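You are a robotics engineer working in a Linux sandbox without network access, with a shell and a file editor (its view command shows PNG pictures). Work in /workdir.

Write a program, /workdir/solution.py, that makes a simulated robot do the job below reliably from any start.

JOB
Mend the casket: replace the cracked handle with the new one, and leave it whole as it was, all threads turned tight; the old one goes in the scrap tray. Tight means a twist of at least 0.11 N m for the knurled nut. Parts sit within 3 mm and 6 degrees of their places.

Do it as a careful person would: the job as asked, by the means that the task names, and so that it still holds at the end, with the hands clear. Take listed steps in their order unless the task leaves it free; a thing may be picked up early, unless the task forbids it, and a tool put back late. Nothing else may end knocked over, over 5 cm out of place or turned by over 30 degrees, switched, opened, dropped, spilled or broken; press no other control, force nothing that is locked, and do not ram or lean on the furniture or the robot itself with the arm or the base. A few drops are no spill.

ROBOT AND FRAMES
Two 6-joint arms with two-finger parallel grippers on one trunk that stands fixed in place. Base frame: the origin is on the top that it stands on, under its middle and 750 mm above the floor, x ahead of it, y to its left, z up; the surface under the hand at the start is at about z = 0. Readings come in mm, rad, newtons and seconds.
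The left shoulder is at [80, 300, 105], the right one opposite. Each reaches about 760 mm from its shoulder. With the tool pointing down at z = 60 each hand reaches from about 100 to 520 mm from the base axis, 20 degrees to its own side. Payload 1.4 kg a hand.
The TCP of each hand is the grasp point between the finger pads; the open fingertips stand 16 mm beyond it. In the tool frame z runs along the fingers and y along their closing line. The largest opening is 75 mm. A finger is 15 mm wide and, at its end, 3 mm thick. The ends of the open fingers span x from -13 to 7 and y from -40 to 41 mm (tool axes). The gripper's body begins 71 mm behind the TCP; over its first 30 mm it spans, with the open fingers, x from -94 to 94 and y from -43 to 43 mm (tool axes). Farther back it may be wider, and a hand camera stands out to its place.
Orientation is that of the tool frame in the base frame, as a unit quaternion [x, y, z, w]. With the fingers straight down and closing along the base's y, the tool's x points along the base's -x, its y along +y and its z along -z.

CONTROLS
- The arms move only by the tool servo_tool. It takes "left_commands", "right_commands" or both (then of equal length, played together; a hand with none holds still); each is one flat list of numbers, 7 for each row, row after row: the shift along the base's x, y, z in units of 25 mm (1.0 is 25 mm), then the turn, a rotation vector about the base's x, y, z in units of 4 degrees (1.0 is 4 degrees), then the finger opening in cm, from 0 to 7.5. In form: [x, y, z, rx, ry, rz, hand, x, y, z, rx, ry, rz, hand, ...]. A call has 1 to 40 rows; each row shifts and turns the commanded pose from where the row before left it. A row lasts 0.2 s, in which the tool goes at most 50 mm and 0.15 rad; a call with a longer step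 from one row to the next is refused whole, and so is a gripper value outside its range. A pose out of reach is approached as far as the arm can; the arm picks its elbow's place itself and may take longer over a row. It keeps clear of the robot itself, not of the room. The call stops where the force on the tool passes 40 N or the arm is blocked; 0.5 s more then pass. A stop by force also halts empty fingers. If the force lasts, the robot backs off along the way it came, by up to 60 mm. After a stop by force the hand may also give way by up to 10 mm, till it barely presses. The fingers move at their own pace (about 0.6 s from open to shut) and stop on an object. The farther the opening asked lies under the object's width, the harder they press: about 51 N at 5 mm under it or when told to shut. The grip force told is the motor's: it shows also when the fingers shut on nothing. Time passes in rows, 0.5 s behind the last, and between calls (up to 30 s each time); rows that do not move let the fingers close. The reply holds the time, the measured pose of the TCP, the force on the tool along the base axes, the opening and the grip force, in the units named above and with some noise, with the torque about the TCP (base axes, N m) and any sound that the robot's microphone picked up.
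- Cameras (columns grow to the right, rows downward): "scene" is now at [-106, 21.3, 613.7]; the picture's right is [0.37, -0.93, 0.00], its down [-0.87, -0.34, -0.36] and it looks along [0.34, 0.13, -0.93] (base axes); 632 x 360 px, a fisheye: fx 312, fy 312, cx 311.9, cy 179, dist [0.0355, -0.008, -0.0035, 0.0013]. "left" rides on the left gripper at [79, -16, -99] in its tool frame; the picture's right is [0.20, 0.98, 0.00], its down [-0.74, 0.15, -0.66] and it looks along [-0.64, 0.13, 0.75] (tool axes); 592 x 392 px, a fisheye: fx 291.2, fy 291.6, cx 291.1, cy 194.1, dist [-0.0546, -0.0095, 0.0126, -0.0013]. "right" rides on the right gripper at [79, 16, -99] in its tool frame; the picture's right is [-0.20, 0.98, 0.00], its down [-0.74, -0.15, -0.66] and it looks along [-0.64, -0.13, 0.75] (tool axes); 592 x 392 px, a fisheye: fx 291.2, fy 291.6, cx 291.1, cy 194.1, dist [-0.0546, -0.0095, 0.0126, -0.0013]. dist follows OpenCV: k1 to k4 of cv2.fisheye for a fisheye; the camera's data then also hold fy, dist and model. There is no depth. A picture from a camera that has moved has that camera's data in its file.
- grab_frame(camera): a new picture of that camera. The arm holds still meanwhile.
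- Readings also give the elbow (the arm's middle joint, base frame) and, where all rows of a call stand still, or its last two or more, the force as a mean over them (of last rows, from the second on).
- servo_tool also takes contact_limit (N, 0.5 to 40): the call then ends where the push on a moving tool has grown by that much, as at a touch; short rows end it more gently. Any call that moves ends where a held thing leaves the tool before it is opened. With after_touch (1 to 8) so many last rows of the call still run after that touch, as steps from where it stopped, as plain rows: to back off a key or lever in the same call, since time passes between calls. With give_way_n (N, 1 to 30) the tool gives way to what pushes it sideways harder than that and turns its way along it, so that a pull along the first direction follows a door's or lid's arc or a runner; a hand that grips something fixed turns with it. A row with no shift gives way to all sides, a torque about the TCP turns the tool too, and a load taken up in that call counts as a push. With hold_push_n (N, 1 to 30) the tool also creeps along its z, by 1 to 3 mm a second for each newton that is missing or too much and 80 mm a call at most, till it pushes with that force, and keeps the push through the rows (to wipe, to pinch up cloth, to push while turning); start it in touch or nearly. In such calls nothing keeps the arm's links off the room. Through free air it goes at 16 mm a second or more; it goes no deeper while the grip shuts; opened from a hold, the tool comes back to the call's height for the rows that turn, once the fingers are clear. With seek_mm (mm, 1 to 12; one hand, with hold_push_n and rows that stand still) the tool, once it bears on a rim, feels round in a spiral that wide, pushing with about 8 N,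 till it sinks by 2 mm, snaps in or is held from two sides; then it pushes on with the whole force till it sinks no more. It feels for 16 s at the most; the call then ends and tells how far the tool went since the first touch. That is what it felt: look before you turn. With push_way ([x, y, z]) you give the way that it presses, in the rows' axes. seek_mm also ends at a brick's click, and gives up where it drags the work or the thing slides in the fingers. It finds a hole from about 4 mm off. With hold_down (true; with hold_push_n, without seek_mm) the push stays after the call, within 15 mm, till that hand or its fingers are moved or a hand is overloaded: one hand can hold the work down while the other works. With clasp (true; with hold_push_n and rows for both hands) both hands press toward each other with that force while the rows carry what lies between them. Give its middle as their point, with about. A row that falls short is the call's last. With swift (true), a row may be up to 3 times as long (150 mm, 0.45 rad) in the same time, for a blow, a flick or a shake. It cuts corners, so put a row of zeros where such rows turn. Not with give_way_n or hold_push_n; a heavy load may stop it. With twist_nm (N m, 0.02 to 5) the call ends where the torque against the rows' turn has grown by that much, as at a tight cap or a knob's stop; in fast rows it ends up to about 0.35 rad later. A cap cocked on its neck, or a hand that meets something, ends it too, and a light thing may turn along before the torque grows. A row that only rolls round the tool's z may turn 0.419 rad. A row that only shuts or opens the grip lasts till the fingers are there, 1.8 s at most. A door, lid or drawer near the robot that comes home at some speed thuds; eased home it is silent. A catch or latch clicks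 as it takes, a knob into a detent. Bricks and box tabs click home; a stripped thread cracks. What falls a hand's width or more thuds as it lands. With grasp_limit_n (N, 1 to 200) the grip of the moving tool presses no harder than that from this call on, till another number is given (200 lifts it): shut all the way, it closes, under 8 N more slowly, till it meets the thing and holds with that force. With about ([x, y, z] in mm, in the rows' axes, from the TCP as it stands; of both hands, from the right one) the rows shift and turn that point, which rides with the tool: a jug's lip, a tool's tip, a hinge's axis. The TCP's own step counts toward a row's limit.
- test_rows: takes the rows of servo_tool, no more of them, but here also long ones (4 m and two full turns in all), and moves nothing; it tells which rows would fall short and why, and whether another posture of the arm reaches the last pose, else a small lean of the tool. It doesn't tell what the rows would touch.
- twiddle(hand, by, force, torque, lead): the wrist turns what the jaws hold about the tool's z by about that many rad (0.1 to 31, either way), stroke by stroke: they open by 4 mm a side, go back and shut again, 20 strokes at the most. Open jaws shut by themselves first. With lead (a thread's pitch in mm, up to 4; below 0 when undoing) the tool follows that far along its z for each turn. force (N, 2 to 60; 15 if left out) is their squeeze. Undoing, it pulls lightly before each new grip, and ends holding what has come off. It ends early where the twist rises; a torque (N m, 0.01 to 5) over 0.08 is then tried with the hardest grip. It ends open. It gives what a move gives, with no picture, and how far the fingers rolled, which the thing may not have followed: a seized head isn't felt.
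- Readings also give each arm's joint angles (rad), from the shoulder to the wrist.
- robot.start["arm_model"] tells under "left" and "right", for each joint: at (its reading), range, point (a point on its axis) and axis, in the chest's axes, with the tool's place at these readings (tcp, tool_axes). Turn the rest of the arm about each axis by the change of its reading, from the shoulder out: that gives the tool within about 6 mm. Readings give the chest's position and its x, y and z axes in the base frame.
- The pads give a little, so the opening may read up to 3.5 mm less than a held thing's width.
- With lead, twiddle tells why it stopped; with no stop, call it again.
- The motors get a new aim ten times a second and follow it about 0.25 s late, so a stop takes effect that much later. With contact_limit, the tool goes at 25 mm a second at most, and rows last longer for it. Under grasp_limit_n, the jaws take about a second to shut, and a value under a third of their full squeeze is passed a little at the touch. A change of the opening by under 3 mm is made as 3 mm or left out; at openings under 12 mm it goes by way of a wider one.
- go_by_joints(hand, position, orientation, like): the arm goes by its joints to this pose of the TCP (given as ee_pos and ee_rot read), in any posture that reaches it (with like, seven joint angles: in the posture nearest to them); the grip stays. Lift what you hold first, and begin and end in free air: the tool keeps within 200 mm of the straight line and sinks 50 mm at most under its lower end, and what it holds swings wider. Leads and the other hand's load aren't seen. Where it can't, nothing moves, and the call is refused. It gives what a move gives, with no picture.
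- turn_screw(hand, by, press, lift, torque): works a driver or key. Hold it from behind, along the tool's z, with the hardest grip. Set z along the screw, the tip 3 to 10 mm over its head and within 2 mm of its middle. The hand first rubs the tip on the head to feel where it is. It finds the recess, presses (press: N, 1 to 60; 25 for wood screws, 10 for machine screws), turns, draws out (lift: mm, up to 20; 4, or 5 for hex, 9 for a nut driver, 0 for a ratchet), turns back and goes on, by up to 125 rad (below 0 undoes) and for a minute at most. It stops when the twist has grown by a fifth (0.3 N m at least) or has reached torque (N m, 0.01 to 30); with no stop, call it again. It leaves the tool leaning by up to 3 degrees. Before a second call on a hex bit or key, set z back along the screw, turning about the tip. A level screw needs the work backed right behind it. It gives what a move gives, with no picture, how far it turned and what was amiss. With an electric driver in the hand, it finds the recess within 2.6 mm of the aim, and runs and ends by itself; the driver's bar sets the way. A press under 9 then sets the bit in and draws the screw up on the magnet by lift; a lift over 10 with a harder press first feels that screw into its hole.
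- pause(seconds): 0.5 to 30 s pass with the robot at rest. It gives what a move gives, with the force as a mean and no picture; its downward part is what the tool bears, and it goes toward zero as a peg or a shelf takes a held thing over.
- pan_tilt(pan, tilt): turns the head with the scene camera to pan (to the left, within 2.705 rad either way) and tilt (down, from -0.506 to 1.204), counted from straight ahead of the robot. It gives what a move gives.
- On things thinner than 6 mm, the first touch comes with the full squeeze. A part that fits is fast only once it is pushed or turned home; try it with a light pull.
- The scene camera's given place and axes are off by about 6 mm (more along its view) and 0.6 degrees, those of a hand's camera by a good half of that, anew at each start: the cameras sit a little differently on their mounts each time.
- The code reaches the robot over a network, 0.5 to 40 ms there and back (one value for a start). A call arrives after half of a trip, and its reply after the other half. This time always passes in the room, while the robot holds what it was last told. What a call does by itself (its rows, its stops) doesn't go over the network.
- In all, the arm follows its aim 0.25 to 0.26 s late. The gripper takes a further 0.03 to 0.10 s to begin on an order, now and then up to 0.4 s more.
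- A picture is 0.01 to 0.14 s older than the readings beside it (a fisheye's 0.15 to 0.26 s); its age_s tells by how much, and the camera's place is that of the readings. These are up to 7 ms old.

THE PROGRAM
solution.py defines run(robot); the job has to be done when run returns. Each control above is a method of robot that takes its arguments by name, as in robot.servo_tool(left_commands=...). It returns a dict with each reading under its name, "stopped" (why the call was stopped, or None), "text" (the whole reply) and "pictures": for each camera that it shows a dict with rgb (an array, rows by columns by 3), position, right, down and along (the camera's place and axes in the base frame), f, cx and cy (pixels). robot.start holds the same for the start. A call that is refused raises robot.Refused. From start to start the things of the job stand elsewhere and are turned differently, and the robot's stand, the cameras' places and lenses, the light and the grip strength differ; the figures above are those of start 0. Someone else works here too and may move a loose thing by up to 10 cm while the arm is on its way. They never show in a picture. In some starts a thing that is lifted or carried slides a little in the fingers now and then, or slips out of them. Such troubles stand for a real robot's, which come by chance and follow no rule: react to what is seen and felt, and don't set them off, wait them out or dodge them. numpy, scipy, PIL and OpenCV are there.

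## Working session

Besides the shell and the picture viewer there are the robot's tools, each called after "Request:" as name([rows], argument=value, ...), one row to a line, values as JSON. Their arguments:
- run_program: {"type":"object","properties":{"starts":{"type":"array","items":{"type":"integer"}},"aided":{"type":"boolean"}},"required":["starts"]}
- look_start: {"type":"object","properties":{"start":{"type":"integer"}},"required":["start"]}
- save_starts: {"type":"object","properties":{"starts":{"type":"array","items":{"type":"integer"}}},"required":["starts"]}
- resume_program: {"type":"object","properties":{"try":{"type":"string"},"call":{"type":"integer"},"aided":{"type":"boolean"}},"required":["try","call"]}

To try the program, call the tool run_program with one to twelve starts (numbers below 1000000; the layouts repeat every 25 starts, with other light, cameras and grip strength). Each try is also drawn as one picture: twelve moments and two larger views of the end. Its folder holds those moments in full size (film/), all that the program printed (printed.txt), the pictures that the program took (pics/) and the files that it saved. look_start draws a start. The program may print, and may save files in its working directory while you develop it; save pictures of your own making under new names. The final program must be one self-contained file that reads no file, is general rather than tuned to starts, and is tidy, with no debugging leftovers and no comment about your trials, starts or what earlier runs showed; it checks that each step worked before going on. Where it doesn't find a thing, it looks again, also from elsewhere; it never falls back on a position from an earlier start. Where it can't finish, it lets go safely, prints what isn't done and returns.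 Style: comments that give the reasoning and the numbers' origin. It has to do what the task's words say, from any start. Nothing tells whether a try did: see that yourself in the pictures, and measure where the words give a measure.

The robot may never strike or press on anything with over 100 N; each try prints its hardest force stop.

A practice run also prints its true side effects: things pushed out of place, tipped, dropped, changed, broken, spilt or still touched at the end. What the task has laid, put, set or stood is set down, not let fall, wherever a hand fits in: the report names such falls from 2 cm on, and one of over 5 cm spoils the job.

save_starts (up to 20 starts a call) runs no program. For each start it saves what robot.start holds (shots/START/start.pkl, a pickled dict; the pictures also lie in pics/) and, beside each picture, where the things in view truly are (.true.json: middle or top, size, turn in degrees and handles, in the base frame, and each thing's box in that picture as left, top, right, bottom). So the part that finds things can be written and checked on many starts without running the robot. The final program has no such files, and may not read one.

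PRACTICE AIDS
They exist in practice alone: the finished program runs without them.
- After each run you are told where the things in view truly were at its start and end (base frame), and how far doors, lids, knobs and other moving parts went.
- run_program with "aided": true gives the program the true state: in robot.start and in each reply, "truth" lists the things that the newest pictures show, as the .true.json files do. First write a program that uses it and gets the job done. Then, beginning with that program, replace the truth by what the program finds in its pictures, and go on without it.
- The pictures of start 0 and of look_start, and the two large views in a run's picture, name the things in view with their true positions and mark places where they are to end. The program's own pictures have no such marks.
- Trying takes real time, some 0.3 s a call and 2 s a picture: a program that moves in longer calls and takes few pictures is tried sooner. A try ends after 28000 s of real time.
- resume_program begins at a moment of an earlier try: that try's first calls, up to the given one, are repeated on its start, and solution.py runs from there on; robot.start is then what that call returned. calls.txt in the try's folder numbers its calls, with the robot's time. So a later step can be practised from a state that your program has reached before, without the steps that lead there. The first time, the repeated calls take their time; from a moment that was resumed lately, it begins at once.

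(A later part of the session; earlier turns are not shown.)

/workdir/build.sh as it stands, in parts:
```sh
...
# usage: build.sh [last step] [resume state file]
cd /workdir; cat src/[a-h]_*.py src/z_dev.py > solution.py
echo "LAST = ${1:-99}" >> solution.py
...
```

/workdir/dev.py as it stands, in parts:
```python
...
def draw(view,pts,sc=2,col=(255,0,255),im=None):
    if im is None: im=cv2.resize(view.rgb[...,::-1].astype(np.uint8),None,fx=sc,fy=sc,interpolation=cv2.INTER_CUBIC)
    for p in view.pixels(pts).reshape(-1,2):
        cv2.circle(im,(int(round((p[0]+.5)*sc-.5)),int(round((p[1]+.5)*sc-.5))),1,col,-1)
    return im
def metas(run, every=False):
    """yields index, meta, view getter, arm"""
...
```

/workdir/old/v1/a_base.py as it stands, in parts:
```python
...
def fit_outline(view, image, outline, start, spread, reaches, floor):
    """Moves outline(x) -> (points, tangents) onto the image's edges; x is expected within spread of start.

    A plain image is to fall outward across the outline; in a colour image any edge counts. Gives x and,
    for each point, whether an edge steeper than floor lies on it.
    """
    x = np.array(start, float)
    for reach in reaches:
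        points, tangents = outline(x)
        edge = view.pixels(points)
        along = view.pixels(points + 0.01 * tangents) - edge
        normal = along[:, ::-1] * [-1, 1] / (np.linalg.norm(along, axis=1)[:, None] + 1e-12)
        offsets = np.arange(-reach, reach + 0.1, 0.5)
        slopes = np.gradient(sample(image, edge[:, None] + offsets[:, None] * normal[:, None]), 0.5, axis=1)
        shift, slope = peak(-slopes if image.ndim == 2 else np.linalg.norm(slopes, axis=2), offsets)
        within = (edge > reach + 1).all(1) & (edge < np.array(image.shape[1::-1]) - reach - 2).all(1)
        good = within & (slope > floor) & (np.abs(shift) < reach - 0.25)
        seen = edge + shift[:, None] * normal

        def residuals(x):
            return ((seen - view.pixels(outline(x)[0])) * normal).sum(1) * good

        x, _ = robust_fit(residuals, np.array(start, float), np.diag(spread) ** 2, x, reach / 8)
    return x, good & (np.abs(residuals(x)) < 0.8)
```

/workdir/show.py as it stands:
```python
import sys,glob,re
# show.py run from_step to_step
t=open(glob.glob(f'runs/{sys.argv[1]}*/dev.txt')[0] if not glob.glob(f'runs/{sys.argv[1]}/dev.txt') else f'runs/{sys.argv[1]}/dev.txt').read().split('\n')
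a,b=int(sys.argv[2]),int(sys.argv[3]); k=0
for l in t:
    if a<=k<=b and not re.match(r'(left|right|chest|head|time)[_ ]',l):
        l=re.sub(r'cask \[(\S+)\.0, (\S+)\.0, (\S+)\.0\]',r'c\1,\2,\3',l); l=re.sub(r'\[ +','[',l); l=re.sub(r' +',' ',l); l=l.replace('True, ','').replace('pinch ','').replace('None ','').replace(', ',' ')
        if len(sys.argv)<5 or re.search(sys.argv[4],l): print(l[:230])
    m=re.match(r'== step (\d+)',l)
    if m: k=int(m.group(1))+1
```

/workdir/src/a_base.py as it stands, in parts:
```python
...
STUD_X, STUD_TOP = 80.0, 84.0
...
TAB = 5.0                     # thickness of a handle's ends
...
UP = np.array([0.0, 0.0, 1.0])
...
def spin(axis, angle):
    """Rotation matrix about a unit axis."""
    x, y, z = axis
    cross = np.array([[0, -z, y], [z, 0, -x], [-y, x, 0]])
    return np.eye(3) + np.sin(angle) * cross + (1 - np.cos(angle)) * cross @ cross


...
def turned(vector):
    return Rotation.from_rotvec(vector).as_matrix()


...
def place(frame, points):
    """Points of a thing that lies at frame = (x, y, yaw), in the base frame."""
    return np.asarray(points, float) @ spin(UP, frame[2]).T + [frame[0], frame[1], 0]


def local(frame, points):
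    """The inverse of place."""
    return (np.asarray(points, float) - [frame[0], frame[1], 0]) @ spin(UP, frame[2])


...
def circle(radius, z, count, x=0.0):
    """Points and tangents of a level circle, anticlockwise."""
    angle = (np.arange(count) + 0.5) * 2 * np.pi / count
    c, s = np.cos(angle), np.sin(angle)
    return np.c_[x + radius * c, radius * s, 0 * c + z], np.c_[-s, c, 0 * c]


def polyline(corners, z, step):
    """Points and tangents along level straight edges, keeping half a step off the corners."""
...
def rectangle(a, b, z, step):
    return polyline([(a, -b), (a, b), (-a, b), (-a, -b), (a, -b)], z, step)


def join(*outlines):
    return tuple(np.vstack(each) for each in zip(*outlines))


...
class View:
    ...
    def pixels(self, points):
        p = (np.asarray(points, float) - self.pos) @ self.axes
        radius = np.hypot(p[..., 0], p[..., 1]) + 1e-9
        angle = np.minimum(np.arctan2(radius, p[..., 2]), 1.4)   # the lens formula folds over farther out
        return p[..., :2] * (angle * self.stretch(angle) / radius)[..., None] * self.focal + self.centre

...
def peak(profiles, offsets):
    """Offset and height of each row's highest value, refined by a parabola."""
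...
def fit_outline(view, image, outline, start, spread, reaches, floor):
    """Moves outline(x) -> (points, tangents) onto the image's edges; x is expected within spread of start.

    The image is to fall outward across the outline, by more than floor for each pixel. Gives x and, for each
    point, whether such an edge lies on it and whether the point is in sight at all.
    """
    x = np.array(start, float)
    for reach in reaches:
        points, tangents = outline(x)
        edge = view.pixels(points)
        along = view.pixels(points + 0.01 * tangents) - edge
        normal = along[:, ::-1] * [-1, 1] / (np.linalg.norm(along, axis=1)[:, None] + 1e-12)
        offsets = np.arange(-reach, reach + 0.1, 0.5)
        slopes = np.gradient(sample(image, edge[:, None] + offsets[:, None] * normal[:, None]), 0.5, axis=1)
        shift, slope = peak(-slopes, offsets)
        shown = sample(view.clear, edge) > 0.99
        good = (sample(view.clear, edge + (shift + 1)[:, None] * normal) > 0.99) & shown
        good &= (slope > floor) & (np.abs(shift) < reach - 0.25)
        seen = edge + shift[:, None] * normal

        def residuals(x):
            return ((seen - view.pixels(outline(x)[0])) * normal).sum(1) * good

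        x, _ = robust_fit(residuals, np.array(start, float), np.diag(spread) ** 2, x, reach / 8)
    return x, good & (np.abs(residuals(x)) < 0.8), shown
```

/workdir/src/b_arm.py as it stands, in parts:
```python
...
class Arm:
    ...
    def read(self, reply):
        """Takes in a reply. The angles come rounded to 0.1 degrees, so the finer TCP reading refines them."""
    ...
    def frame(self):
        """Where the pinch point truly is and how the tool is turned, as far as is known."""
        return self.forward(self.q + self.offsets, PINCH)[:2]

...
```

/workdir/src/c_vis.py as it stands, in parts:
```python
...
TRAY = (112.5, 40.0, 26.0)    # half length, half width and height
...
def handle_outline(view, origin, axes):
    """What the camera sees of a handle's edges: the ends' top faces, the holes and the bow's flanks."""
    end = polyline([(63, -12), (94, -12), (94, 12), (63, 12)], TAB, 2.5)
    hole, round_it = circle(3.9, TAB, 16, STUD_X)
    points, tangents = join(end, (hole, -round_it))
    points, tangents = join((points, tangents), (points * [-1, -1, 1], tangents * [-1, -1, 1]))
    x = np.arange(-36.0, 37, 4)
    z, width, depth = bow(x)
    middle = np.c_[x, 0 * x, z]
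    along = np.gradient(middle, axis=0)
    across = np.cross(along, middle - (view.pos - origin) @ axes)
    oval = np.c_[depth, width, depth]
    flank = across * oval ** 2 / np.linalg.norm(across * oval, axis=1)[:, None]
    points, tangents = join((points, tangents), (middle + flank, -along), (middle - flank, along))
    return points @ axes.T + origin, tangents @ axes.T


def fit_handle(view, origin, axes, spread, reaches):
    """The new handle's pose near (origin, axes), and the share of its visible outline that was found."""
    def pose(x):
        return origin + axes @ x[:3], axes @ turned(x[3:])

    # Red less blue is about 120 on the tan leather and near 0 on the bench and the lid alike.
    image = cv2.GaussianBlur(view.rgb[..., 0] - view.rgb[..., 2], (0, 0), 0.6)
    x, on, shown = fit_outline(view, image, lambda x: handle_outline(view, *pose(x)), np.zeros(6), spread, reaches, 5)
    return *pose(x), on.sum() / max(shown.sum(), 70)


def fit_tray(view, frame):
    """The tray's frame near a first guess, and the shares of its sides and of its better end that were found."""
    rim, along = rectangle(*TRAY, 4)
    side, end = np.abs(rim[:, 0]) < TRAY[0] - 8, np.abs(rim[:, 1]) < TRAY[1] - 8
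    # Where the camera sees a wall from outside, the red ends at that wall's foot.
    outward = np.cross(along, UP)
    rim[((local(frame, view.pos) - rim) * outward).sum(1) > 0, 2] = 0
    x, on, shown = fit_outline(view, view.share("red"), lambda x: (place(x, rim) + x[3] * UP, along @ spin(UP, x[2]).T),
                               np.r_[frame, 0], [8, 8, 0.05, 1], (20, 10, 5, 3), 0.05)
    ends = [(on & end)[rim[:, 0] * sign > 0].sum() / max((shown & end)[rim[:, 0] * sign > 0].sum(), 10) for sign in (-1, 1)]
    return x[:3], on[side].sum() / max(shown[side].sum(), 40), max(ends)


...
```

View /workdir/pics/m1.png

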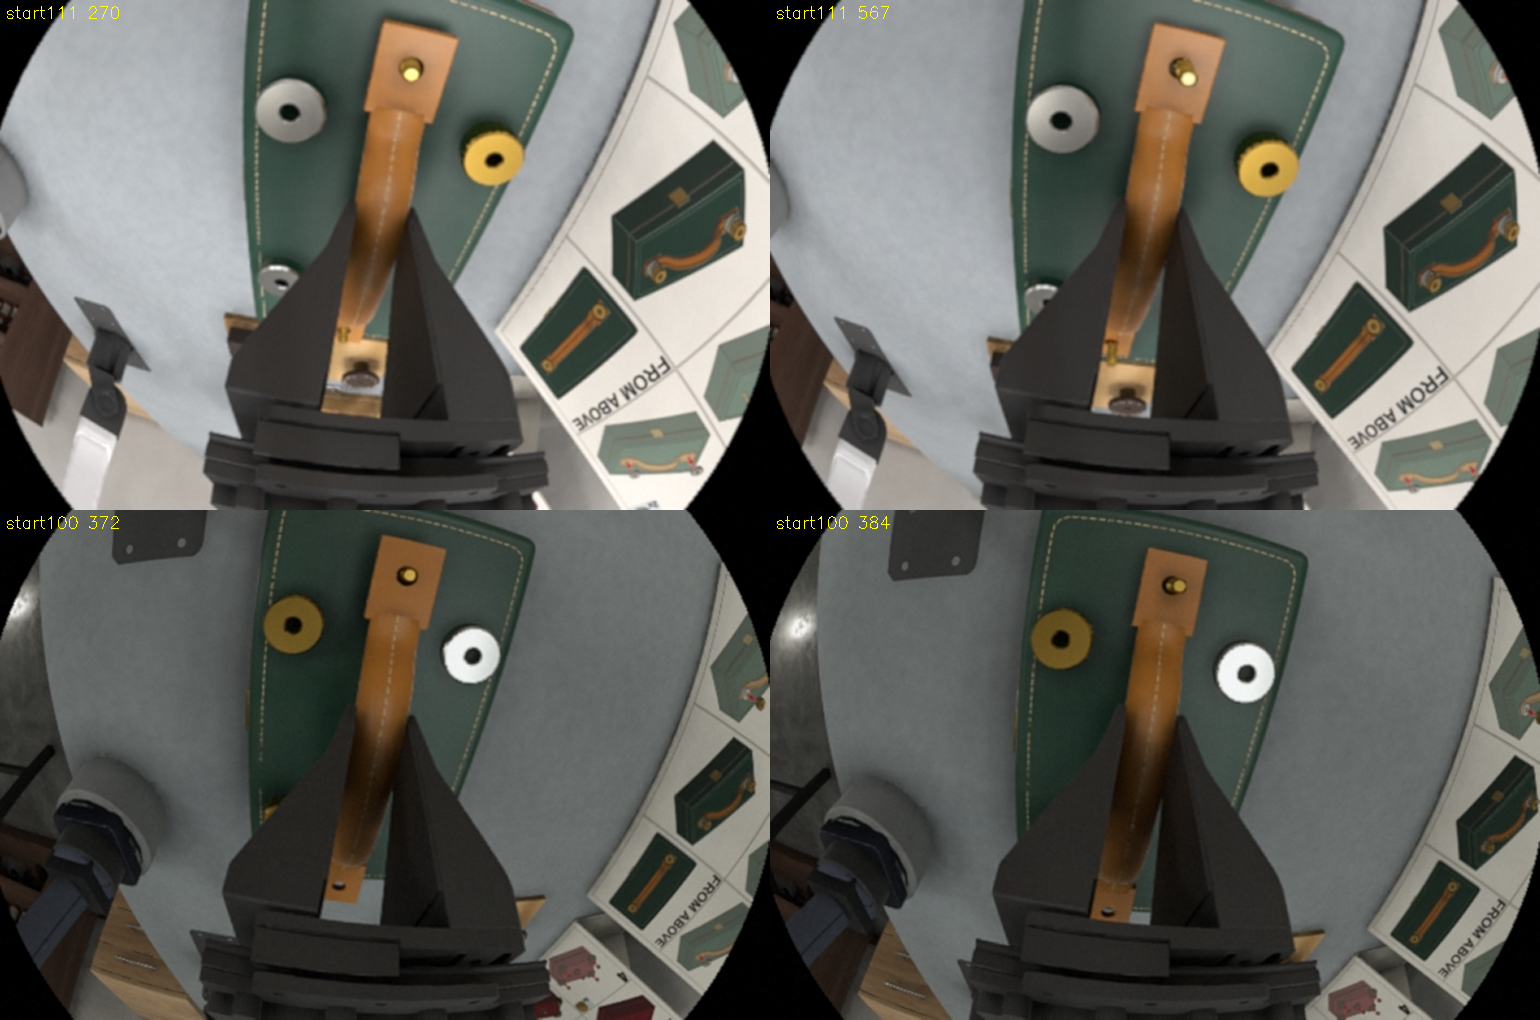

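```bash
cd /workdir && python3 show.py 021_start100 6 6 | sed -n 1,48p | cut -c1-160
```

```text
 measure new handle 0.95 0.76 [392.5 106.92 0.95 -3.25]
 plan 0 [0.95 -1.62 0. 0. -28. ] [208.45 118.19 1.53]
 measure new handle 0.95 0.96 [391.55 104.75 0.96 -3.1 ]
 in hand [-25.68 0.02 24.02] [0.89 0. -0.45] 0.92
229 t363 handle over (426 7 2 2) [24.4 1. 120.9] w 18.0 F [3.3 -3.6 2.4] Mz 0.03 c201,123,42 -91.0 0 new[-2 -1 115]-91/2
 in hand [-25.39 -0.18 23.32] [0.94 0.39 -0.35] 0.86
232 t365 lining up (455 10 1 2) [23.2 0.2 110.4] w 18.0 F [-0.2 -0.9 2.2] Mz 0.04 c201,123,42 -91.0 0 new[-3 -1 105]-92/1
 in hand [-25.3 -0.27 23.1 ] [1.11 0.5 -0.34] 0.77
 error [0.59 2.14 2.77] 0.71 [87.37 87.83] drift [0. 0. 0.]
238 t376 lining up (456 10 1 2) [23.8 0.2 111. ] w 18.0 F [-0.1 0.7 -0.5] Mz 0.04 c201,123,42 -91.0 0 new[-2 -1 105]-92/2
 in hand [-25.36 -0.27 23.31] [1.25 0.38 -0.22] 0.83
 error [0.17 1.45 2.8 ] 0.57 [87.95 87.55] drift [-1.46 6.61 8.08]
242 t381 lining up (473 6 0 2) [24. 1.9 111.4] w 18.0 F [0.5 -0.4 -1. ] Mz 0.04 c201,123,42 -91.0 0 new[-2 1 105]-92/2
 in hand [-25.33 -0.24 23.24] [0.97 0.47 -0.19] 0.81
 error [1.76 1. 2.12] 0.54 [88.96 87.2 ] drift [-0.72 4.66 8.97]
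248 t392 lining up (461 6 0 2) [22.1 2.2 111.9] w 18.0 F [0.8 0.4 -0.2] Mz 0.0 c201,123,42 -91.0 0 new[-4 1 106]-92/3
 in hand [-25.35 -0.28 23.28] [1.09 0.38 -0.08] 0.8
 error [1.97 2.79 2.03] 0.99 [89.49 87.55] drift [0.67 7.22 12.57]
254 t402 lining up (433 6 0 2) [22.2 3.7 113. ] w 18.0 F [0.6 -0.3 -0.9] Mz 0.06 c201,123,42 -91.0 0 new[-4 3 106]-93/4
 in hand [-25.35 -0.32 23.32] [0.89 0.42 -0.01] 0.83
 error [3.36 2.42 0.93] 1.51 [91.3 87.15] drift [5.71 6.3 8.66]
258 t408 lining up (438 5 1 2) [23.8 2.5 113.8] w 18.0 F [0.5 -0.6 0.3] Mz -0.03 c201,123,42 -91.0 0 new[-2 1 107]-92/5
 in hand [-25.39 -0.25 23.49] [0.89 0.35 -0.01] 0.86
 error [1.17 0.73 0.19] 0.32 [92.48 86.86] drift [2.22 2.35 5.73]
265 t420 lining up (466 9 3 2) [24.4 2.2 111.4] w 18.0 F [-4. 3.4 -3.3] Mz 0.07 c201,123,42 -91.0 0 new[-2 1 105]-92/1
 in hand [-25.35 -0.34 23.34] [1.04 0.46 0.04] 0.85
 error [2.81 0.57 2.12] 1.0 [88.88 87.12] drift [3.15 5.56 9.95]
271 t430 lining up (488 5 1 3) [25. 1.6 112.1] w 18.0 F [1.3 -2.6 0. ] Mz 0.02 c201,123,42 -91.0 0 new[-1 0 106]-92/2
 in hand [-25.34 -0.32 23.22] [0.97 0.49 0.04] 0.85
 error [1.6 -0.14 1.73] 0.23 [89.96 87.42] drift [2.51 6.02 8.49]
275 t436 lining up (429 4 1 3) [23.3 1.3 112.2] w 18.0 F [-0.5 -0.3 -1. ] Mz 0.04 c201,123,42 -91.0 0 new[-3 0 106]-92/2
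 in hand [-25.31 -0.36 23.33] [1.05 0.48 0.07] 0.84
 error [1.26 1.53 1.59] 0.39 [90.02 87.2 ] drift [3.77 5.15 10.38]
281 t446 lining up (436 5 0 3) [23.2 2.3 113.1] w 18.0 F [0.8 0.2 -1.1] Mz 0.02 c201,123,42 -91.0 0 new[-3 1 107]-92/3
 in hand [-25.33 -0.35 23.26] [0.81 0.51 0.09] 0.84
 error [2.31 1.4 0.91] 1.39 [91.55 87.36] drift [4.99 5.79 10.99]
287 t457 lining up (457 1 0 3) [22.5 1.1 113.9] w 18.0 F [1.8 -1.8 0.6] Mz 0.01 c201,123,42 -91.0 0 new[-3 0 107]-92/4
 in hand [-25.32 -0.33 23.28] [0.92 0.47 0.09] 0.85
 error [0.56 2.09 0.57] 0.87 [92.48 87.62] drift [3.28 5.68 7.85]
293 t467 lining up (476 1 0 3) [24.2 1.9 114.9] w 18.0 F [-0.2 0. -0.6] Mz 0.03 c201,123,42 -91.0 0 new[-2 0 108]-92/4
 in hand [-25.33 -0.35 23.28] [1. 0.49 0.1 ] 0.81
 error [0.98 0.19 -0.13] 0.41 [94.02 87.75] drift [4.64 6.47 9.9 ]
 sink 13.2 4.0 lag 50 band 25
 sink 13.2 3.9 lag 49 band 25
 sink 13.2 4.0 lag 54 band 25
 sink 13.2 6.1 lag 41 band 25
 sink 13.2 6.4 lag 45 band 25
 sink 13.2 7.3 lag 42 band 25
```

```bash
cd /workdir && python3 an37.py 021_start100 230 262 | grep -v pau | cut -c1-150; python3 an37.py 021_start111 284 323 | grep -v pau| cut -c1-150
```

```text
230 ser 4 p [209.2 151.1 123.8] dq [ 938 -544  611  -70   47 -710] lag [-13  26  -1  -7 -14 -19] F [-1.1 -0.2  1.7] 18.0 []  
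233 ser 9 p [209.5 151.7 124.1] dq [2 0 0 3 7 8] lag [ -3   8 -13   1   2   0] F [ 0.4  0.  -0.2] 18.0 []  
234 ser 9 p [209.  152.8 124.5] dq [2 0 0 4 7 8] lag [ -3   8 -13  -2  -4  -7] F [ 0.8  0.3 -1.1] 18.0 []  
235 ser 9 p [209.5 151.7 124.5] dq [ 1  0  0 -4 -1 -5] lag [ -2   8 -13   0  -6  -7] F [-0.7  0.2 -0.3] 18.0 []  
236 ser 9 p [208.8 150.7 124.4] dq [ 5  0  0 -2 -1  0] lag [ -6   8 -13   2  -7  -9] F [ 0.3 -0.6 -0.4] 18.0 []  
239 ser 9 p [208.  151.2 124.6] dq [3 0 0 4 3 7] lag [ -4   8 -13   1  -4  -8] F [-0.3  0.7 -1.1] 18.0 []  
240 ser 9 p [207.6 151.  124.8] dq [3 0 0 1 3 2] lag [ -4   7 -13   0  -5  -9] F [-0.6  0.  -0.6] 18.0 []  
243 ser 9 p [207.7 150.9 125.1] dq [ 4 -1  0  0  6  2] lag [ -5   8 -13   0   0  -4] F [ 1.3 -0.3 -1.1] 18.0 []  
244 ser 9 p [207.6 151.3 125.6] dq [3 0 0 2 6 5] lag [ -4   8 -12  -3  -3  -5] F [ 1.4  0.  -0.1] 18.0 []  
245 ser 9 p [207.6 150.6 125.8] dq [ 5  0  0 -2  4  6] lag [ -6   8 -13  -3  -7 -11] F [ 0.   0.7 -0.3] 18.0 []  
246 ser 9 p [207.1 148.8 125.5] dq [ 5  1  0 -3 -3 -2] lag [ -6   7 -13   0  -8 -14] F [0.8 0.  0. ] 18.0 []  
249 ser 9 p [205.8 150.7 126.6] dq [ 5 -1  0 10  9  7] lag [ -6   8 -12  -6   0  -8] F [ 0.6 -0.1 -0.4] 18.0 []  
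250 ser 9 p [206.8 150.1 126.2] dq [ 5 -1  2 -6  9  3] lag [ -6   9 -15  -4  -3  -7] F [ 0.8  1.1 -1.4] 18.0 []  
251 ser 9 p [206.3 149.9 126.4] dq [5 1 0 2 3 3] lag [ -6   7 -12  -5  -7  -8] F [2.  0.4 0. ] 18.0 []  
252 ser 9 p [205.4 148.8 126.7] dq [ 2 -1 -1  0 -4  0] lag [ -3   8 -12  -6  -6  -9] F [ 0.3 -0.3 -0.9] 18.0 []  
255 ser 9 p [207.4 149.  127.2] dq [ 2  0  0 -5 15 13] lag [ -3   7 -13  -1   1  -3] F [ 0.8 -0.6 -0.6] 18.0 []  
256 ser 9 p [206.9 150.3 127.7] dq [4 0 0 5 9 7] lag [ -5   8 -13  -2  -3  -6] F [ 1.5 -0.9  0.5] 18.0 []  
259 ser 9 p [207.4 150.2 128. ] dq [ 3  0  0 -2  7  3] lag [ -4   8 -13  -1  -2  -5] F [ 1.2 -1.2 -1.6] 18.0 []  
260 ser 9 p [206.2 150.5 128.5] dq [ 6 -1  0  5  3  4] lag [ -7   8 -13  -5  -5  -8] F [ 0.9  0.2 -1.7] 18.0 []  
261 ser 9 p [205.7 149.1 128.5] dq [ 5  1 -1 -2 -1  0] lag [ -6   7 -12  -6  -5  -9] F [ 0.9 -0.8  0.4] 18.0 []  
262 ser 9 p [204.6 146.6 128.3] dq [10  0  0 -5 -1  0] lag [-11   8 -13  -2  -6 -11] F [ 1.6  0.7 -0.8] 18.0 []  
284 ser 2 p [378.   90.6 106. ] dq [ 627   59  -54  -52  -72 -933] lag [ -2 -27  -6   2   0   0] F [ 3.2 -1.3 -0.9] 17.8 []  
285 ser 1 p [377.9  90.7 106.7] dq [ 0 -2  0  0  0  0] lag [ -1 -31  -7   3  -1   0] F [ 1.8 -2.3 -0.8] 17.8 []  
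286 ser 1 p [377.4  90.4 109.5] dq [ 1 -4 -5  6 -2  0] lag [ -2 -21 -25  20 -14   0] F [-0.5  1.6 -3.2] 17.8 []  
289 ser 9 p [377.4  90.9 109.5] dq [-2  0  0 -1 -1  2] lag [ 1 -5 -6 -4 -6 -4] F [-0.2  0.1 -1.4] 17.8 []  
290 ser 9 p [377.4  90.8 109.6] dq [0 0 0 0 0 1] lag [-1 -5 -5 -6 -7 -6] F [-0.8  0.6 -0.5] 17.8 []  
291 ser 9 p [377.5  90.7 109.6] dq [ 0  1 -1  0  0 -1] lag [-1 -5 -5 -8 -9 -6] F [-1.5  1.7 -2.1] 17.8 []  
292 ser 9 p [377.6  90.7 109.7] dq [ 0 -1  1 -1  0  0] lag [ -1  -4  -7  -9 -10  -6] F [ 3.  -2.7  2.5] 17.8 []  
295 ser 2 p [377.6  90.8 109.4] dq [ 1  2 -2  1  2  0] lag [-2 19 -4  1 -2  0] F [-2.8  1.9  0.7] 17.8 []  
296 ser 1 p [377.4  90.9 105.9] dq [0 9 1 0 0 1] lag [-2 16 -5  1 -2 -1] F [-3.2  3.6 -0.6] 17.8 []  
297 ser 9 p [377.3  89.8 106.2] dq [ 1  0 -1 -1 -2  2] lag [ -3  -4  -5 -10  -9  -8] F [-2.5  2.3 -1.8] 17.8 []  
298 ser 9 p [377.5  89.7 106.2] dq [ 0  0  0  0 -1 -4] lag [ -1  -4  -6 -11  -8  -6] F [ 2.5 -0.6  1.1] 17.8 []  
299 ser 9 p [377.7  89.9 106.3] dq [ 0  0  0 -1  1  2] lag [ -1  -4  -6 -12  -9  -6] F [ 1.5 -1.1  0.5] 17.8 []  
302 ser 2 p [377.6  90.1 106.7] dq [ 1 -1  0  1  2  0] lag [ -2 -29  -6   2  -2   0] F [ 2.  -0.4 -1.9] 17.8 []  
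303 ser 1 p [377.7  90.8 107.3] dq [-2 -2  0  1  0 -1] lag [  0 -33  -6   1  -2   0] F [ 2.6 -0.5 -2.2] 17.8 []  
304 ser 1 p [377.6  90.7 110.9] dq [  0 -10   0   0   1   1] lag [ -1 -30  -6   1  -3  -1] F [ 1.4 -1.  -2. ] 17.8 []  
305 ser 9 p [377.4  90.4 110.6] dq [ 0  2 -1  0 -2  2] lag [ -1  -6  -4 -14  -9  -7] F [ 0.4 -0.5  0.4] 17.8 []  
306 ser 9 p [377.9  90.7 110.6] dq [-1  0  0  0  0 -2] lag [  0  -5  -5 -15 -10  -6] F [-0.9  0.4 -1. ] 17.8 []  
307 ser 9 p [377.6  90.3 110.7] dq [1 0 0 0 0 1] lag [ -2  -5  -6 -17 -10  -6] F [ 0.   0.6 -1.3] 17.8 []  
308 ser 9 p [377.8  90.5 110.7] dq [-1  0  0  0  0  0] lag [  0  -5  -6 -18 -11  -6] F [-2.4  1.4 -2. ] 17.8 []  
311 ser 3 p [377.9  90.8 107.8] dq [ 0  9 -1  2  2  0] lag [-1 15 -4  0 -2  0] F [-4.1  3.3 -1.3] 17.8 []  
312 ser 9 p [377.4  89.9 107.7] dq [ 1  0  0 -1 -3  2] lag [ -2  -5  -6 -19 -11  -8] F [-1.6  2.1 -1.5] 17.8 []  
313 ser 9 p [377.6  89.8 107.8] dq [ 0  0  0 -1  1 -1] lag [ -1  -4  -5 -19 -13  -9] F [-2.8  1.8 -2.2] 17.8 []  
314 ser 9 p [377.5  89.8 107.9] dq [ 0  0  0  0  0 -1] lag [ -1  -4  -6 -19 -14  -8] F [-0.5  1.4 -1.3] 17.8 []  
315 ser 9 p [377.5  89.7 107.9] dq [ 0  0  0  0 -2  0] lag [ -1  -5  -5 -19 -13  -8] F [-0.2  0.2 -0.5] 17.8 []  
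318 ser 9 p [377.5  89.7 108. ] dq [0 0 0 0 1 1] lag [ -1  -5  -5 -21 -17  -8] F [-0.2  1.3 -0.1] 17.8 []  
319 ser 9 p [377.6  89.8 108. ] dq [-1  0  0  0  0  0] lag [  0  -5  -6 -22 -19  -8] F [ 0.3  0.  -0.2] 17.8 []  
320 ser 9 p [377.5  89.6 108.1] dq [ 0  0  0  0 -1  0] lag [ -2  -5  -5 -23 -21  -8] F [-0.6  1.8 -1. ] 17.8 []  
321 ser 9 p [377.6  89.8 108.1] dq [-1  0  0  0 -1 -1] lag [  0  -4  -6 -24 -22  -6] F [1.4 0.9 0.2] 17.8 []  
```

```bash
cd /workdir && python3 - <<'E'
import glob,re,numpy as np
for d in sorted(glob.glob('runs/02[01]_*')):
    rows=[]
    for l in open(d+'/dev.txt'):
        m=re.match(r'\s+ledge (\S+) attempt (\d+) \[(.*)\]',l)
        if m: rows.append((float(m[1]),int(m[2]),np.array(m[3].split(),float).reshape(-1,3)))
    s=''
    for le,a,h in rows:
        if len(h)==2:
            ok=h[:,2].max()<le-1.6
            s+=f" {le:.0f}#{a}{'+' if ok else '-'}({h[:,0].mean():.1f} {h[0,1]:.1f} {h[1,1]:.1f})"
    t=''.join(f" {le:.0f}#{a}{'+' if h[0,2]<le-1.6 else '-'}({abs(h[0,0])-80:.1f} {h[0,1]:.1f})" for le,a,h in rows if len(h)==1 and (a>0 or h[0,2]>=le-1.6))
    print(d[5:],s,'| discs',t)
E
```

```text
020_start10  84#0+(0.0 0.1 -0.2) 70#0+(0.2 0.2 0.3) | discs 
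020_start20  | discs 
020_start21  84#0+(-0.6 -0.4 -0.5) 70#0+(-0.4 -0.6 -0.5) | discs  70#0-(0.5 0.6) 70#1+(0.1 -0.4)
020_start23  84#0-(4.7 1.3 0.8) 84#1-(4.6 1.5 -0.3) 84#2-(2.8 2.6 0.8) 84#3-(6.1 2.2 1.4) 84#4-(9.0 3.0 2.5) 84#5-(5.1 7.1 4.7) 84#6-(3.3 1.4 -3.2) 84#7-(4.2 1.7 -3.1) 84#8-(12.7 2.1 -3.1) | discs 
020_start3  84#0+(0.4 -0.0 -0.4) 70#0+(0.6 0.6 0.8) | discs 
020_start41  84#0+(0.2 0.3 0.8) 70#0+(0.2 0.4 0.6) | discs 
020_start7  | discs 
020_start9  84#0+(0.1 0.5 -0.1) 70#0+(0.2 0.2 -0.1) | discs 
021_start100  84#1+(-0.4 0.5 -0.9) | discs 
021_start101  84#0-(1.0 0.6 0.5) 84#1+(-1.2 -0.6 -0.4) 70#0+(-0.8 -0.9 -0.6) | discs  84#0-(-2.1 -0.9) 84#1+(0.1 0.0) 70#0-(-1.0 -0.4) 70#1-(-0.8 -0.5) 70#2+(0.5 0.2)
021_start102  84#0+(-0.3 -0.2 -0.8) 70#0+(-0.6 -0.9 -0.9) | discs 
021_start105  84#0+(0.6 0.2 0.6) 70#1+(1.0 -0.4 -0.3) | discs  84#1+(0.4 0.7)
021_start106  84#0+(-0.6 0.1 0.1) 70#0+(-0.4 0.2 0.2) | discs 
021_start108  84#0+(-0.1 -0.3 -0.4) 70#0+(0.2 0.0 -0.3) | discs  70#0-(0.0 0.4) 70#1-(0.1 0.5) 70#2-(0.6 0.5) 70#3-(-0.3 0.1) 70#4+(0.8 -0.1)
021_start111  84#0+(-0.4 -0.1 -0.2) 70#0-(-0.3 0.5 0.1) 70#1-(-0.2 0.6 0.6) 70#2-(-0.2 0.5 0.5) 70#3-(-0.2 0.5 0.6) 70#4-(-0.3 -1.2 -1.1) 70#5-(-0.3 -0.4 -0.3) 70#6-(0.0 -1.2 -0.6) | discs 
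021_start112  84#0+(0.0 0.2 -0.2) 70#0+(0.3 0.4 0.5) | discs 
021_start113  84#0+(0.5 0.6 0.8) 70#0+(0.6 0.5 0.2) | discs 
021_start20  84#0+(-0.8 -0.6 -0.3) 70#0+(-1.1 -0.5 -0.8) | discs  70#0-(-0.4 0.2) 70#1+(-0.6 0.2)
021_start23  84#0+(0.1 0.6 1.0) 70#0+(0.0 0.5 0.8) | discs  84#1+(-0.0 0.3) 84#0-(-2.0 0.5) 84#1-(-0.7 -0.6) 84#2+(0.2 -0.7)
021_start7  | discs 
```

```bash
cd /workdir && cat > an39.py <<'E'
from dev import *
import sys
ims=[]
for arg in sys.argv[1:]:
    run,idx=arg.split(':'); idx=list(map(int,idx.split(',')))
    M=list(metas(run)) if False else None
    held={}
    ms=[(i,m) for i,m,v,a in metas(run)]
    for k,(i,m,v,a) in enumerate(metas(run)):
        if i in idx:
            v=v(); point,tool=a.frame(); h=m['held']
            o,ax=point+tool@h[0],tool@h[1]
            o,ax,sh=fit_handle(v,o,ax,[3,1,3,.04,.03,.02],(6,3,2))
            sc=8
            im=draw(v,handle_outline(v,o,ax)[0],sc)
            for s in(-80,80):
                draw(v,place(m['casket'],circle(3,84,16,s)[0]),sc,(255,255,0),im)
            for s in (-80,80):
                c=(v.pixels(o+ax@[s,0,5])*sc).astype(int); r=200
                cr=cv2.copyMakeBorder(im,r,r,r,r,0)[c[1]:c[1]+2*r,c[0]:c[0]+2*r].copy()
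                cv2.putText(cr,f'{run[4:]} {i} {sh:.2f}',(5,18),0,0.6,(0,255,255),1); ims.append(cr)
            print(i,local(m['casket'],[o+ax@[s,0,0] for s in(-80,80)]).ravel(),sh)
while len(ims)%4: ims.append(ims[0]*0)
cv2.imwrite('pics/m1.png',np.vstack([np.hstack(ims[i:i+4]) for i in range(0,len(ims),4)]))
E
python3 an39.py 021_start111:270,334,402,442,567 021_start100:384
```

```text
270 [-80.26   0.48  71.07  79.74   0.12  70.52] 0.6703296703296703
334 [-80.21   0.52  71.32  79.79   0.53  70.48] 0.7
402 [-80.27  -1.24  71.21  79.73  -1.05  71.06] 0.6966292134831461
442 [-80.27  -0.43  74.04  79.68  -0.29  70.28] 0.7111111111111111
567 [-80.37  -1.12  65.17  79.11   1.67  52.49] 0.5729166666666666
384 [ 85.6    1.21  66.25 -74.08  -0.23  56.22] 0.21428571428571427
```

View /workdir/pics/m1.png

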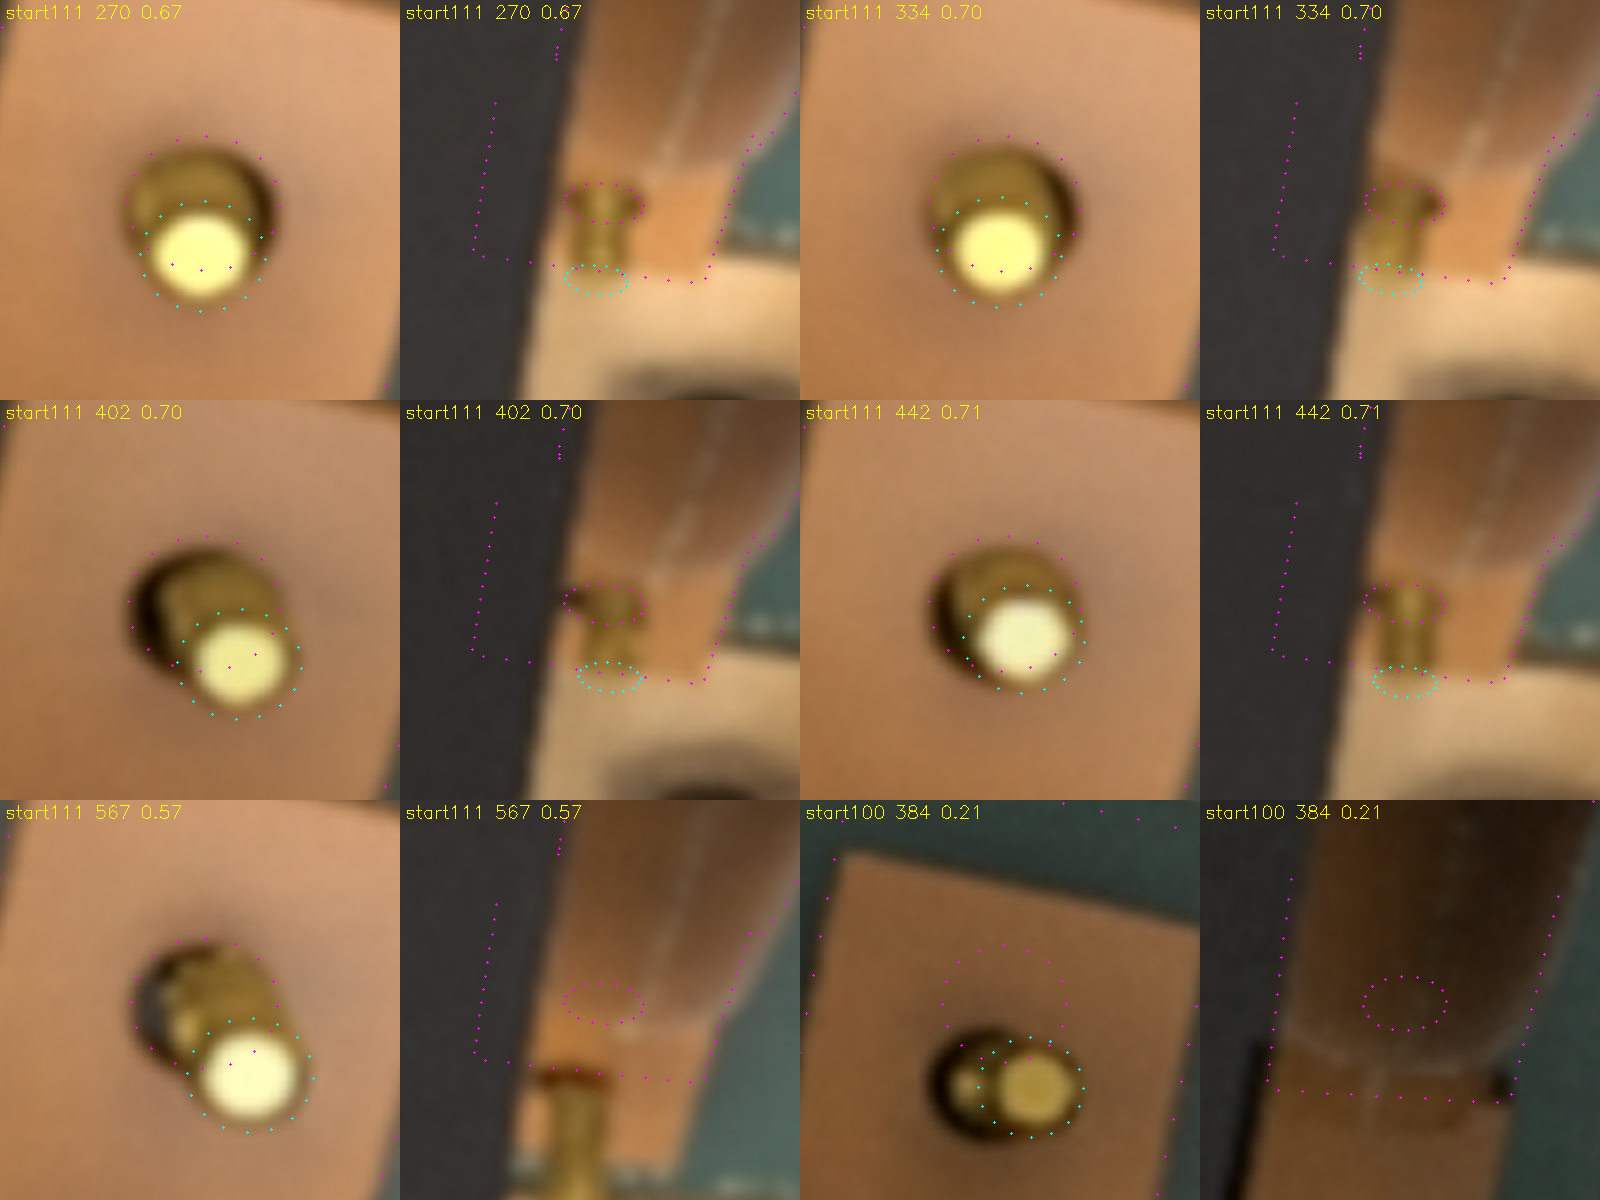

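```bash
cd /workdir && python3 - <<'E'
def sub(f,a,b):
    t=open(f).read(); assert t.count(a)==1,(f,a,t.count(a)); open(f,'w').write(t.replace(a,b))
A,B,C,D,Z='src/a_base.py','src/b_arm.py','src/c_vis.py','src/d_job.py','src/z_dev.py'
sub(A,"""    The image is to fall outward across the outline, by more than floor for each pixel. Gives x and, for each
    point, whether such an edge lies on it and whether the point is in sight at all.
""","""    The image is to fall outward across the outline (a colour image: to change), by more than floor for each
    pixel. Gives x and, for each point, whether such an edge lies on it and whether the point is in sight at all.
""")
sub(A,"""        shift, slope = peak(-slopes, offsets)
""","""        shift, slope = peak(-slopes if image.ndim == 2 else np.linalg.norm(slopes, axis=2), offsets)
""")
t=open(C).read()
a=t.index('def fit_handle('); b=t.index('def fit_tray(')
t=t[:a]+'''def fit_handle(view, origin, axes, spread, reaches, pivot=np.zeros(3)):
    """The new handle's pose near (origin, axes), and the share of its visible outline that was found.

    The spread is that of its shifts, and of its turns about the pivot.
    """
    def pose(x):
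        return origin + axes @ (x[:3] + pivot - turned(x[3:]) @ pivot), axes @ turned(x[3:])

    def outline(x):
        return handle_outline(view, *pose(x))

    # Red less blue is about 120 on the tan leather and near 0 on the bench and the lid alike. It doesn't tell
    # leather from a brass stud in the hole, so the last pixels are settled by all colours.
    colours = cv2.GaussianBlur(view.rgb, (0, 0), 0.6)
    x, _, _ = fit_outline(view, colours[..., 0] - colours[..., 2], outline, np.zeros(6), spread, reaches, 5)
    x, on, shown = fit_outline(view, colours, outline, x, spread, (2.5, 2), 7)
    return *pose(x), on.sum() / max(shown.sum(), 70)


'''+t[b:]
open(C,'w').write(t)
E
cat > an40.py <<'E'
from dev import *
import sys
def check(v,a,held):
    point,tool=a.frame(); origin,axes=point+tool@held[0],tool@held[1]
    pivot=axes.T@(point-origin); fits=[]
    for pitch in (0,0.08,-0.08,0.16,-0.16):
        ax=axes@spin((0,1,0),pitch)
        fits.append(fit_handle(v,point-ax@pivot,ax,[2,1,2,.04,.05,.02],(6,3),pivot))
        if fits[-1][2]>0.8: break
    o,ax,sh=max(fits,key=lambda f:f[2])
    return (tool.T@(o-point),tool.T@ax),o,ax,sh,len(fits)
for run in sys.argv[1:]:
    held=None; rows=[]
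    for i,m,v,a in metas(run):
        if m['tag']=='handle over': held=m['held']
        if held is not None and m['width']<20 and m['tag'] in('handle over','lining up','lowered'):
            held,o,ax,sh,n=check(v(),a,held)
            t=[t for t in m['truth'] if t['name']=='new handle']
            hole=held[0]+held[1]@[-80,0,5]; old=m['held'][0]+m['held'][1]@[-80,0,5]
            rows.append([i,*hole,*old,sh,n,np.degrees(np.arccos(ax[2,2])),t[0]['tilt'] if t else -1,(o+17.5*ax[:,2])[2]-t[0]['centre'][2] if t else 0])
    rows=np.array(rows)
    if len(rows):
        print(run,len(rows)); 
        for r in rows[sorted(set([0,1,len(rows)//2,len(rows)-2,len(rows)-1]))]: print('   ',int(r[0]),r[1:4].round(1),'was',r[4:7].round(1),r[7:].round(2))
E
python3 an40.py 021_start100 021_start111 021_start101 021_start20 021_start113 020_start3 020_start21 021_start105
```

```text
021_start100 27
    229 [54.4 -0.5 18.4] was [54.3 -0.5 19. ] [ 0.88  1.    0.89  2.   -0.08]
    232 [54.4 -0.5 18.3] was [54.6 -0.6 17.8] [ 0.92  1.    0.71  1.   -0.45]
    303 [49.3  0.  30.3] was [54.6 -0.1 17.6] [ 0.8   5.    4.07  4.   -1.08]
    372 [49.4  0.1 30.1] was [49.6  0.  29. ] [ 0.8   1.    5.18  5.   -0.38]
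    384 [43.2  0.2 39.5] was [49.6  0.  29. ] [ 0.76  5.    7.18  7.   -0.79]
021_start111 54
    245 [54.1 -1.1 13.2] was [53.6 -1.2 13.4] [ 0.69  5.    1.65  1.   -0.45]
    248 [54.4 -1.  13.3] was [54.5 -1.2 11.7] [ 0.69  5.    1.38  1.   -0.39]
    402 [53.5  0.1 13.5] was [54.5 -0.3 11.5] [ 0.77  5.    1.02  1.   -0.75]
    558 [54.1 -0.1 13.8] was [54.3 -0.3 12.4] [0.68 5.   2.23 3.   0.39]
    567 [52.2  0.1 19. ] was [54.3 -0.3 12.4] [ 0.8   5.    1.17  1.   -1.63]
021_start101 15
    239 [55.7 -0.8  7.5] was [55.9 -0.7  8.4] [ 0.83  2.    0.9   1.   -0.35]
    242 [55.5 -0.6  8.4] was [57.1 -0.8  6.7] [ 0.85  2.    0.14  0.   -0.62]
    278 [55.8 -0.4  7.8] was [57.1 -0.5  6.9] [0.82 1.   2.84 2.   0.13]
    312 [57.1 -0.4  7.4] was [57.1 -0.5  6.9] [0.73 5.   1.84 0.   0.19]
    320 [55.4 -0.2  9.2] was [57.  -0.5  6.9] [ 0.81  1.    2.23  1.   -0.25]
021_start20 12
    246 [53.8 -0.   9.2] was [54.2 -0.1  8.8] [ 0.89  2.    0.37  1.   -0.14]
    249 [53.9 -0.   9.1] was [55.1 -0.2  7.8] [ 0.84  2.    0.63  0.   -0.1 ]
    271 [55.1  0.   8.5] was [55.2 -0.1  7.8] [ 0.7   5.    1.18  1.   -0.1 ]
    292 [55.1  0.1  8.3] was [55.2 -0.1  7.6] [0.75 5.   1.25 1.   0.2 ]
    298 [55.   0.2  9.2] was [55.1 -0.1  7.5] [0.72 5.   2.1  1.   0.79]
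021_start113 8
    232 [51.5 -0.3 17.2] was [51.6 -0.3 17.5] [ 0.94  1.    0.94  1.   -1.04]
    235 [51.4 -0.3 17.5] was [51.7 -0.3 16.8] [ 0.94  1.    0.94  1.   -1.04]
    248 [51.5 -0.1 17.3] was [51.7 -0.1 17. ] [ 0.93  1.    3.46  2.   -0.8 ]
    257 [51.5 -0.  17.4] was [51.7 -0.  16.9] [ 0.88  1.    0.46  2.   -0.92]
    260 [51.4  0.  17.5] was [51.7 -0.  16.7] [ 0.91  1.    2.67  2.   -0.49]
020_start3 9
    206 [52.9  0.1 18.1] was [53.2 -0.  16.9] [ 0.92  1.    0.79  1.   -1.5 ]
    210 [53.   0.1 18. ] was [53.3 -0.2 15.8] [ 0.89  1.    1.01  1.   -1.22]
    223 [52.9 -0.  17.7] was [53.4 -0.3 15.7] [ 0.89  1.    1.3   1.   -1.32]
    236 [53.  -0.1 18. ] was [53.3 -0.3 15.8] [ 0.89  1.    1.25  0.   -0.99]
    239 [52.8 -0.  18.4] was [53.4 -0.4 15.8] [ 0.86  1.    2.81  1.   -0.57]
020_start21 13
    230 [49.6 -1.2 18.1] was [49.5 -1.4 18. ] [0.86 1.   0.73 1.   0.4 ]
    233 [49.7 -1.2 17.4] was [50.1 -1.5 16.2] [0.89 1.   0.78 1.   0.81]
    256 [49.6 -0.8 18.2] was [50.2 -1.3 15.8] [ 0.9   1.    1.74  1.   -0.06]
    275 [49.5 -0.6 19. ] was [50.1 -1.1 16.3] [ 0.84  1.    2.63  1.   -0.49]
    278 [49.2 -0.4 20. ] was [50.2 -1.1 16. ] [ 0.82  1.    3.12  1.   -0.82]
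021_start105 18
    232 [52.2 -0.4 19.9] was [52.6 -0.6 19.1] [ 0.92  1.    0.77  1.   -1.16]
    235 [52.4 -0.4 19.5] was [52.8 -0.6 17.8] [ 0.9   1.    0.69  1.   -0.58]
    269 [52.4 -0.  19.5] was [52.8 -0.3 17.6] [ 0.83  1.    2.49  2.   -0.55]
    317 [52.4  0.  19.1] was [52.8 -0.1 17.6] [ 0.88  1.    3.67  3.   -0.97]
    326 [52.5  0.2 19.4] was [52.8 -0.1 17.6] [ 0.79  5.    5.14  3.   -1.36]
```

```bash
cd /workdir && python3 - <<'E'
def sub(f,a,b):
    t=open(f).read(); assert t.count(a)==1,(f,a,t.count(a)); open(f,'w').write(t.replace(a,b))
A,B,C,D,Z='src/a_base.py','src/b_arm.py','src/c_vis.py','src/d_job.py','src/z_dev.py'
sub(C,'''    """What the camera sees of a handle's edges: the ends' top faces, the holes and the bow's flanks."""
    end = polyline([(63, -12), (94, -12), (94, 12), (63, 12)], TAB, 2.5)
    hole, round_it = circle(3.9, TAB, 16, STUD_X)
    points, tangents = join(end, (hole, -round_it))
    points, tangents = join((points, tangents), (points * [-1, -1, 1], tangents * [-1, -1, 1]))
''','''    """What the camera sees of a handle's edges: round its ends, the holes and the bow's flanks."""
    eye = (view.pos - origin) @ axes
    points, tangents = polyline([(63, -12), (94, -12), (94, 12), (63, 12)], TAB, 2.5)
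    points, tangents = silhouette(*join((points, tangents), (points * [-1, -1, 1], tangents * [-1, -1, 1])), eye)
    for hole, round_it in (circle(3.9, TAB, 16, x) for x in (-STUD_X, STUD_X)):
        points, tangents = join((points, tangents), (hole, -round_it))
''')
sub(C,"middle - (view.pos - origin) @ axes)","middle - eye)")
sub(C,'''    rim, along = rectangle(*TRAY, 4)
''','''    rim, along = silhouette(*rectangle(*TRAY, 4), local(frame, view.pos))
''')
sub(C,'''    # Where the camera sees a wall from outside, the red ends at that wall's foot.
    outward = np.cross(along, UP)
    rim[((local(frame, view.pos) - rim) * outward).sum(1) > 0, 2] = 0
''','')
sub(A,'''def join(*outlines):
''','''def silhouette(points, tangents, eye):
    """The outline of a prism with this top: where the eye sees a wall from outside, it runs along the wall's foot."""
    facing = ((eye - points) * np.cross(tangents, UP)).sum(1) > 0
    return np.c_[points[:, :2], np.where(facing, 0, points[:, 2])], tangents


def join(*outlines):
''')
E
python3 an40.py 021_start100 021_start111 021_start101 021_start20  020_start21 021_start23 | cut -c1-100
```

```text
021_start100 27
    229 [54.1 -0.3 19.7] was [54.3 -0.5 19. ] [ 0.91  1.    1.08  2.   -0.83]
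    232 [54.1 -0.1 20. ] was [54.6 -0.6 17.8] [ 0.9   1.    1.28  1.   -1.46]
    303 [49.2  0.1 30.6] was [54.6 -0.1 17.6] [ 0.82  5.    4.11  4.   -1.23]
    372 [49.3  0.2 30.8] was [49.6  0.  29. ] [ 0.82  1.    5.2   5.   -0.69]
    384 [43.2  0.3 39.8] was [49.6  0.  29. ] [ 0.77  5.    6.62  7.   -1.79]
021_start111 54
    245 [53.4 -0.9 14. ] was [53.6 -1.2 13.4] [ 0.79  5.    1.6   1.   -1.09]
    248 [53.4 -0.8 14.1] was [54.5 -1.2 11.7] [ 0.8   5.    1.25  1.   -1.02]
    402 [53.2  0.4 15.2] was [54.5 -0.3 11.5] [ 0.7   5.    1.31  1.   -1.81]
    558 [53.1  0.3 15.6] was [54.3 -0.3 12.4] [ 0.75  5.    1.87  3.   -0.85]
    567 [51.4  0.6 21.1] was [54.3 -0.3 12.4] [ 0.75  5.    1.63  1.   -3.03]
021_start101 15
    239 [55.4 -0.5  8.7] was [55.9 -0.7  8.4] [ 0.89  1.    0.85  1.   -1.06]
    242 [55.4 -0.4  9.3] was [57.1 -0.8  6.7] [ 0.83  1.    0.21  0.   -1.08]
    278 [55.3 -0.   9.6] was [57.1 -0.5  6.9] [ 0.83  1.    3.19  2.   -1.  ]
    312 [55.3  0.2  9.9] was [57.1 -0.5  6.9] [ 0.8   2.    2.24  0.   -1.38]
    320 [55.1  0.2 10.9] was [57.  -0.5  6.9] [ 0.68  5.    2.07  1.   -1.21]
021_start20 12
    246 [53.7  0.3 10.2] was [54.2 -0.1  8.8] [ 0.86  1.    0.42  1.   -0.76]
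    249 [53.7  0.3 10.1] was [55.1 -0.2  7.8] [ 0.85  1.    1.01  0.   -0.75]
    271 [53.7  0.6 10.8] was [55.2 -0.1  7.8] [ 0.78  5.    1.41  1.   -1.52]
    292 [53.7  0.6 10.6] was [55.2 -0.1  7.6] [ 0.75  5.    1.46  1.   -1.21]
    298 [53.6  0.7 11.3] was [55.1 -0.1  7.5] [ 0.75  5.    2.28  1.   -0.49]
020_start21 13
    230 [48.8 -0.5 21.2] was [49.5 -1.4 18. ] [ 0.86  4.    1.67  1.   -1.44]
    233 [48.7 -0.4 21.5] was [50.1 -1.5 16.2] [ 0.83  1.    1.72  1.   -1.64]
    256 [48.8 -0.2 21.3] was [50.2 -1.3 15.8] [ 0.77  5.    2.31  1.   -1.89]
    275 [48.4  0.4 23.5] was [50.1 -1.1 16.3] [ 0.83  1.    3.78  1.   -3.08]
    278 [48.1  0.6 24.8] was [50.2 -1.1 16. ] [ 0.83  2.    4.16  1.   -3.73]
021_start23 7
    244 [52.5  0.1 18.4] was [52.8  0.1 18.3] [ 0.86  1.    0.92  2.   -0.57]
    250 [52.5  0.2 18.7] was [53.2 -0.1 17. ] [ 0.84  1.    0.35  1.   -0.71]
    261 [52.5  0.2 18.8] was [53.2 -0.2 17.1] [ 0.81  1.    0.68  2.   -0.16]
    270 [52.4  0.1 18.7] was [53.2 -0.3 16.5] [ 0.81  1.    0.72  1.   -0.93]
    275 [52.2  0.1 18.7] was [53.2 -0.3 16.5] [ 0.73  5.    1.07  2.   -0.63]
```

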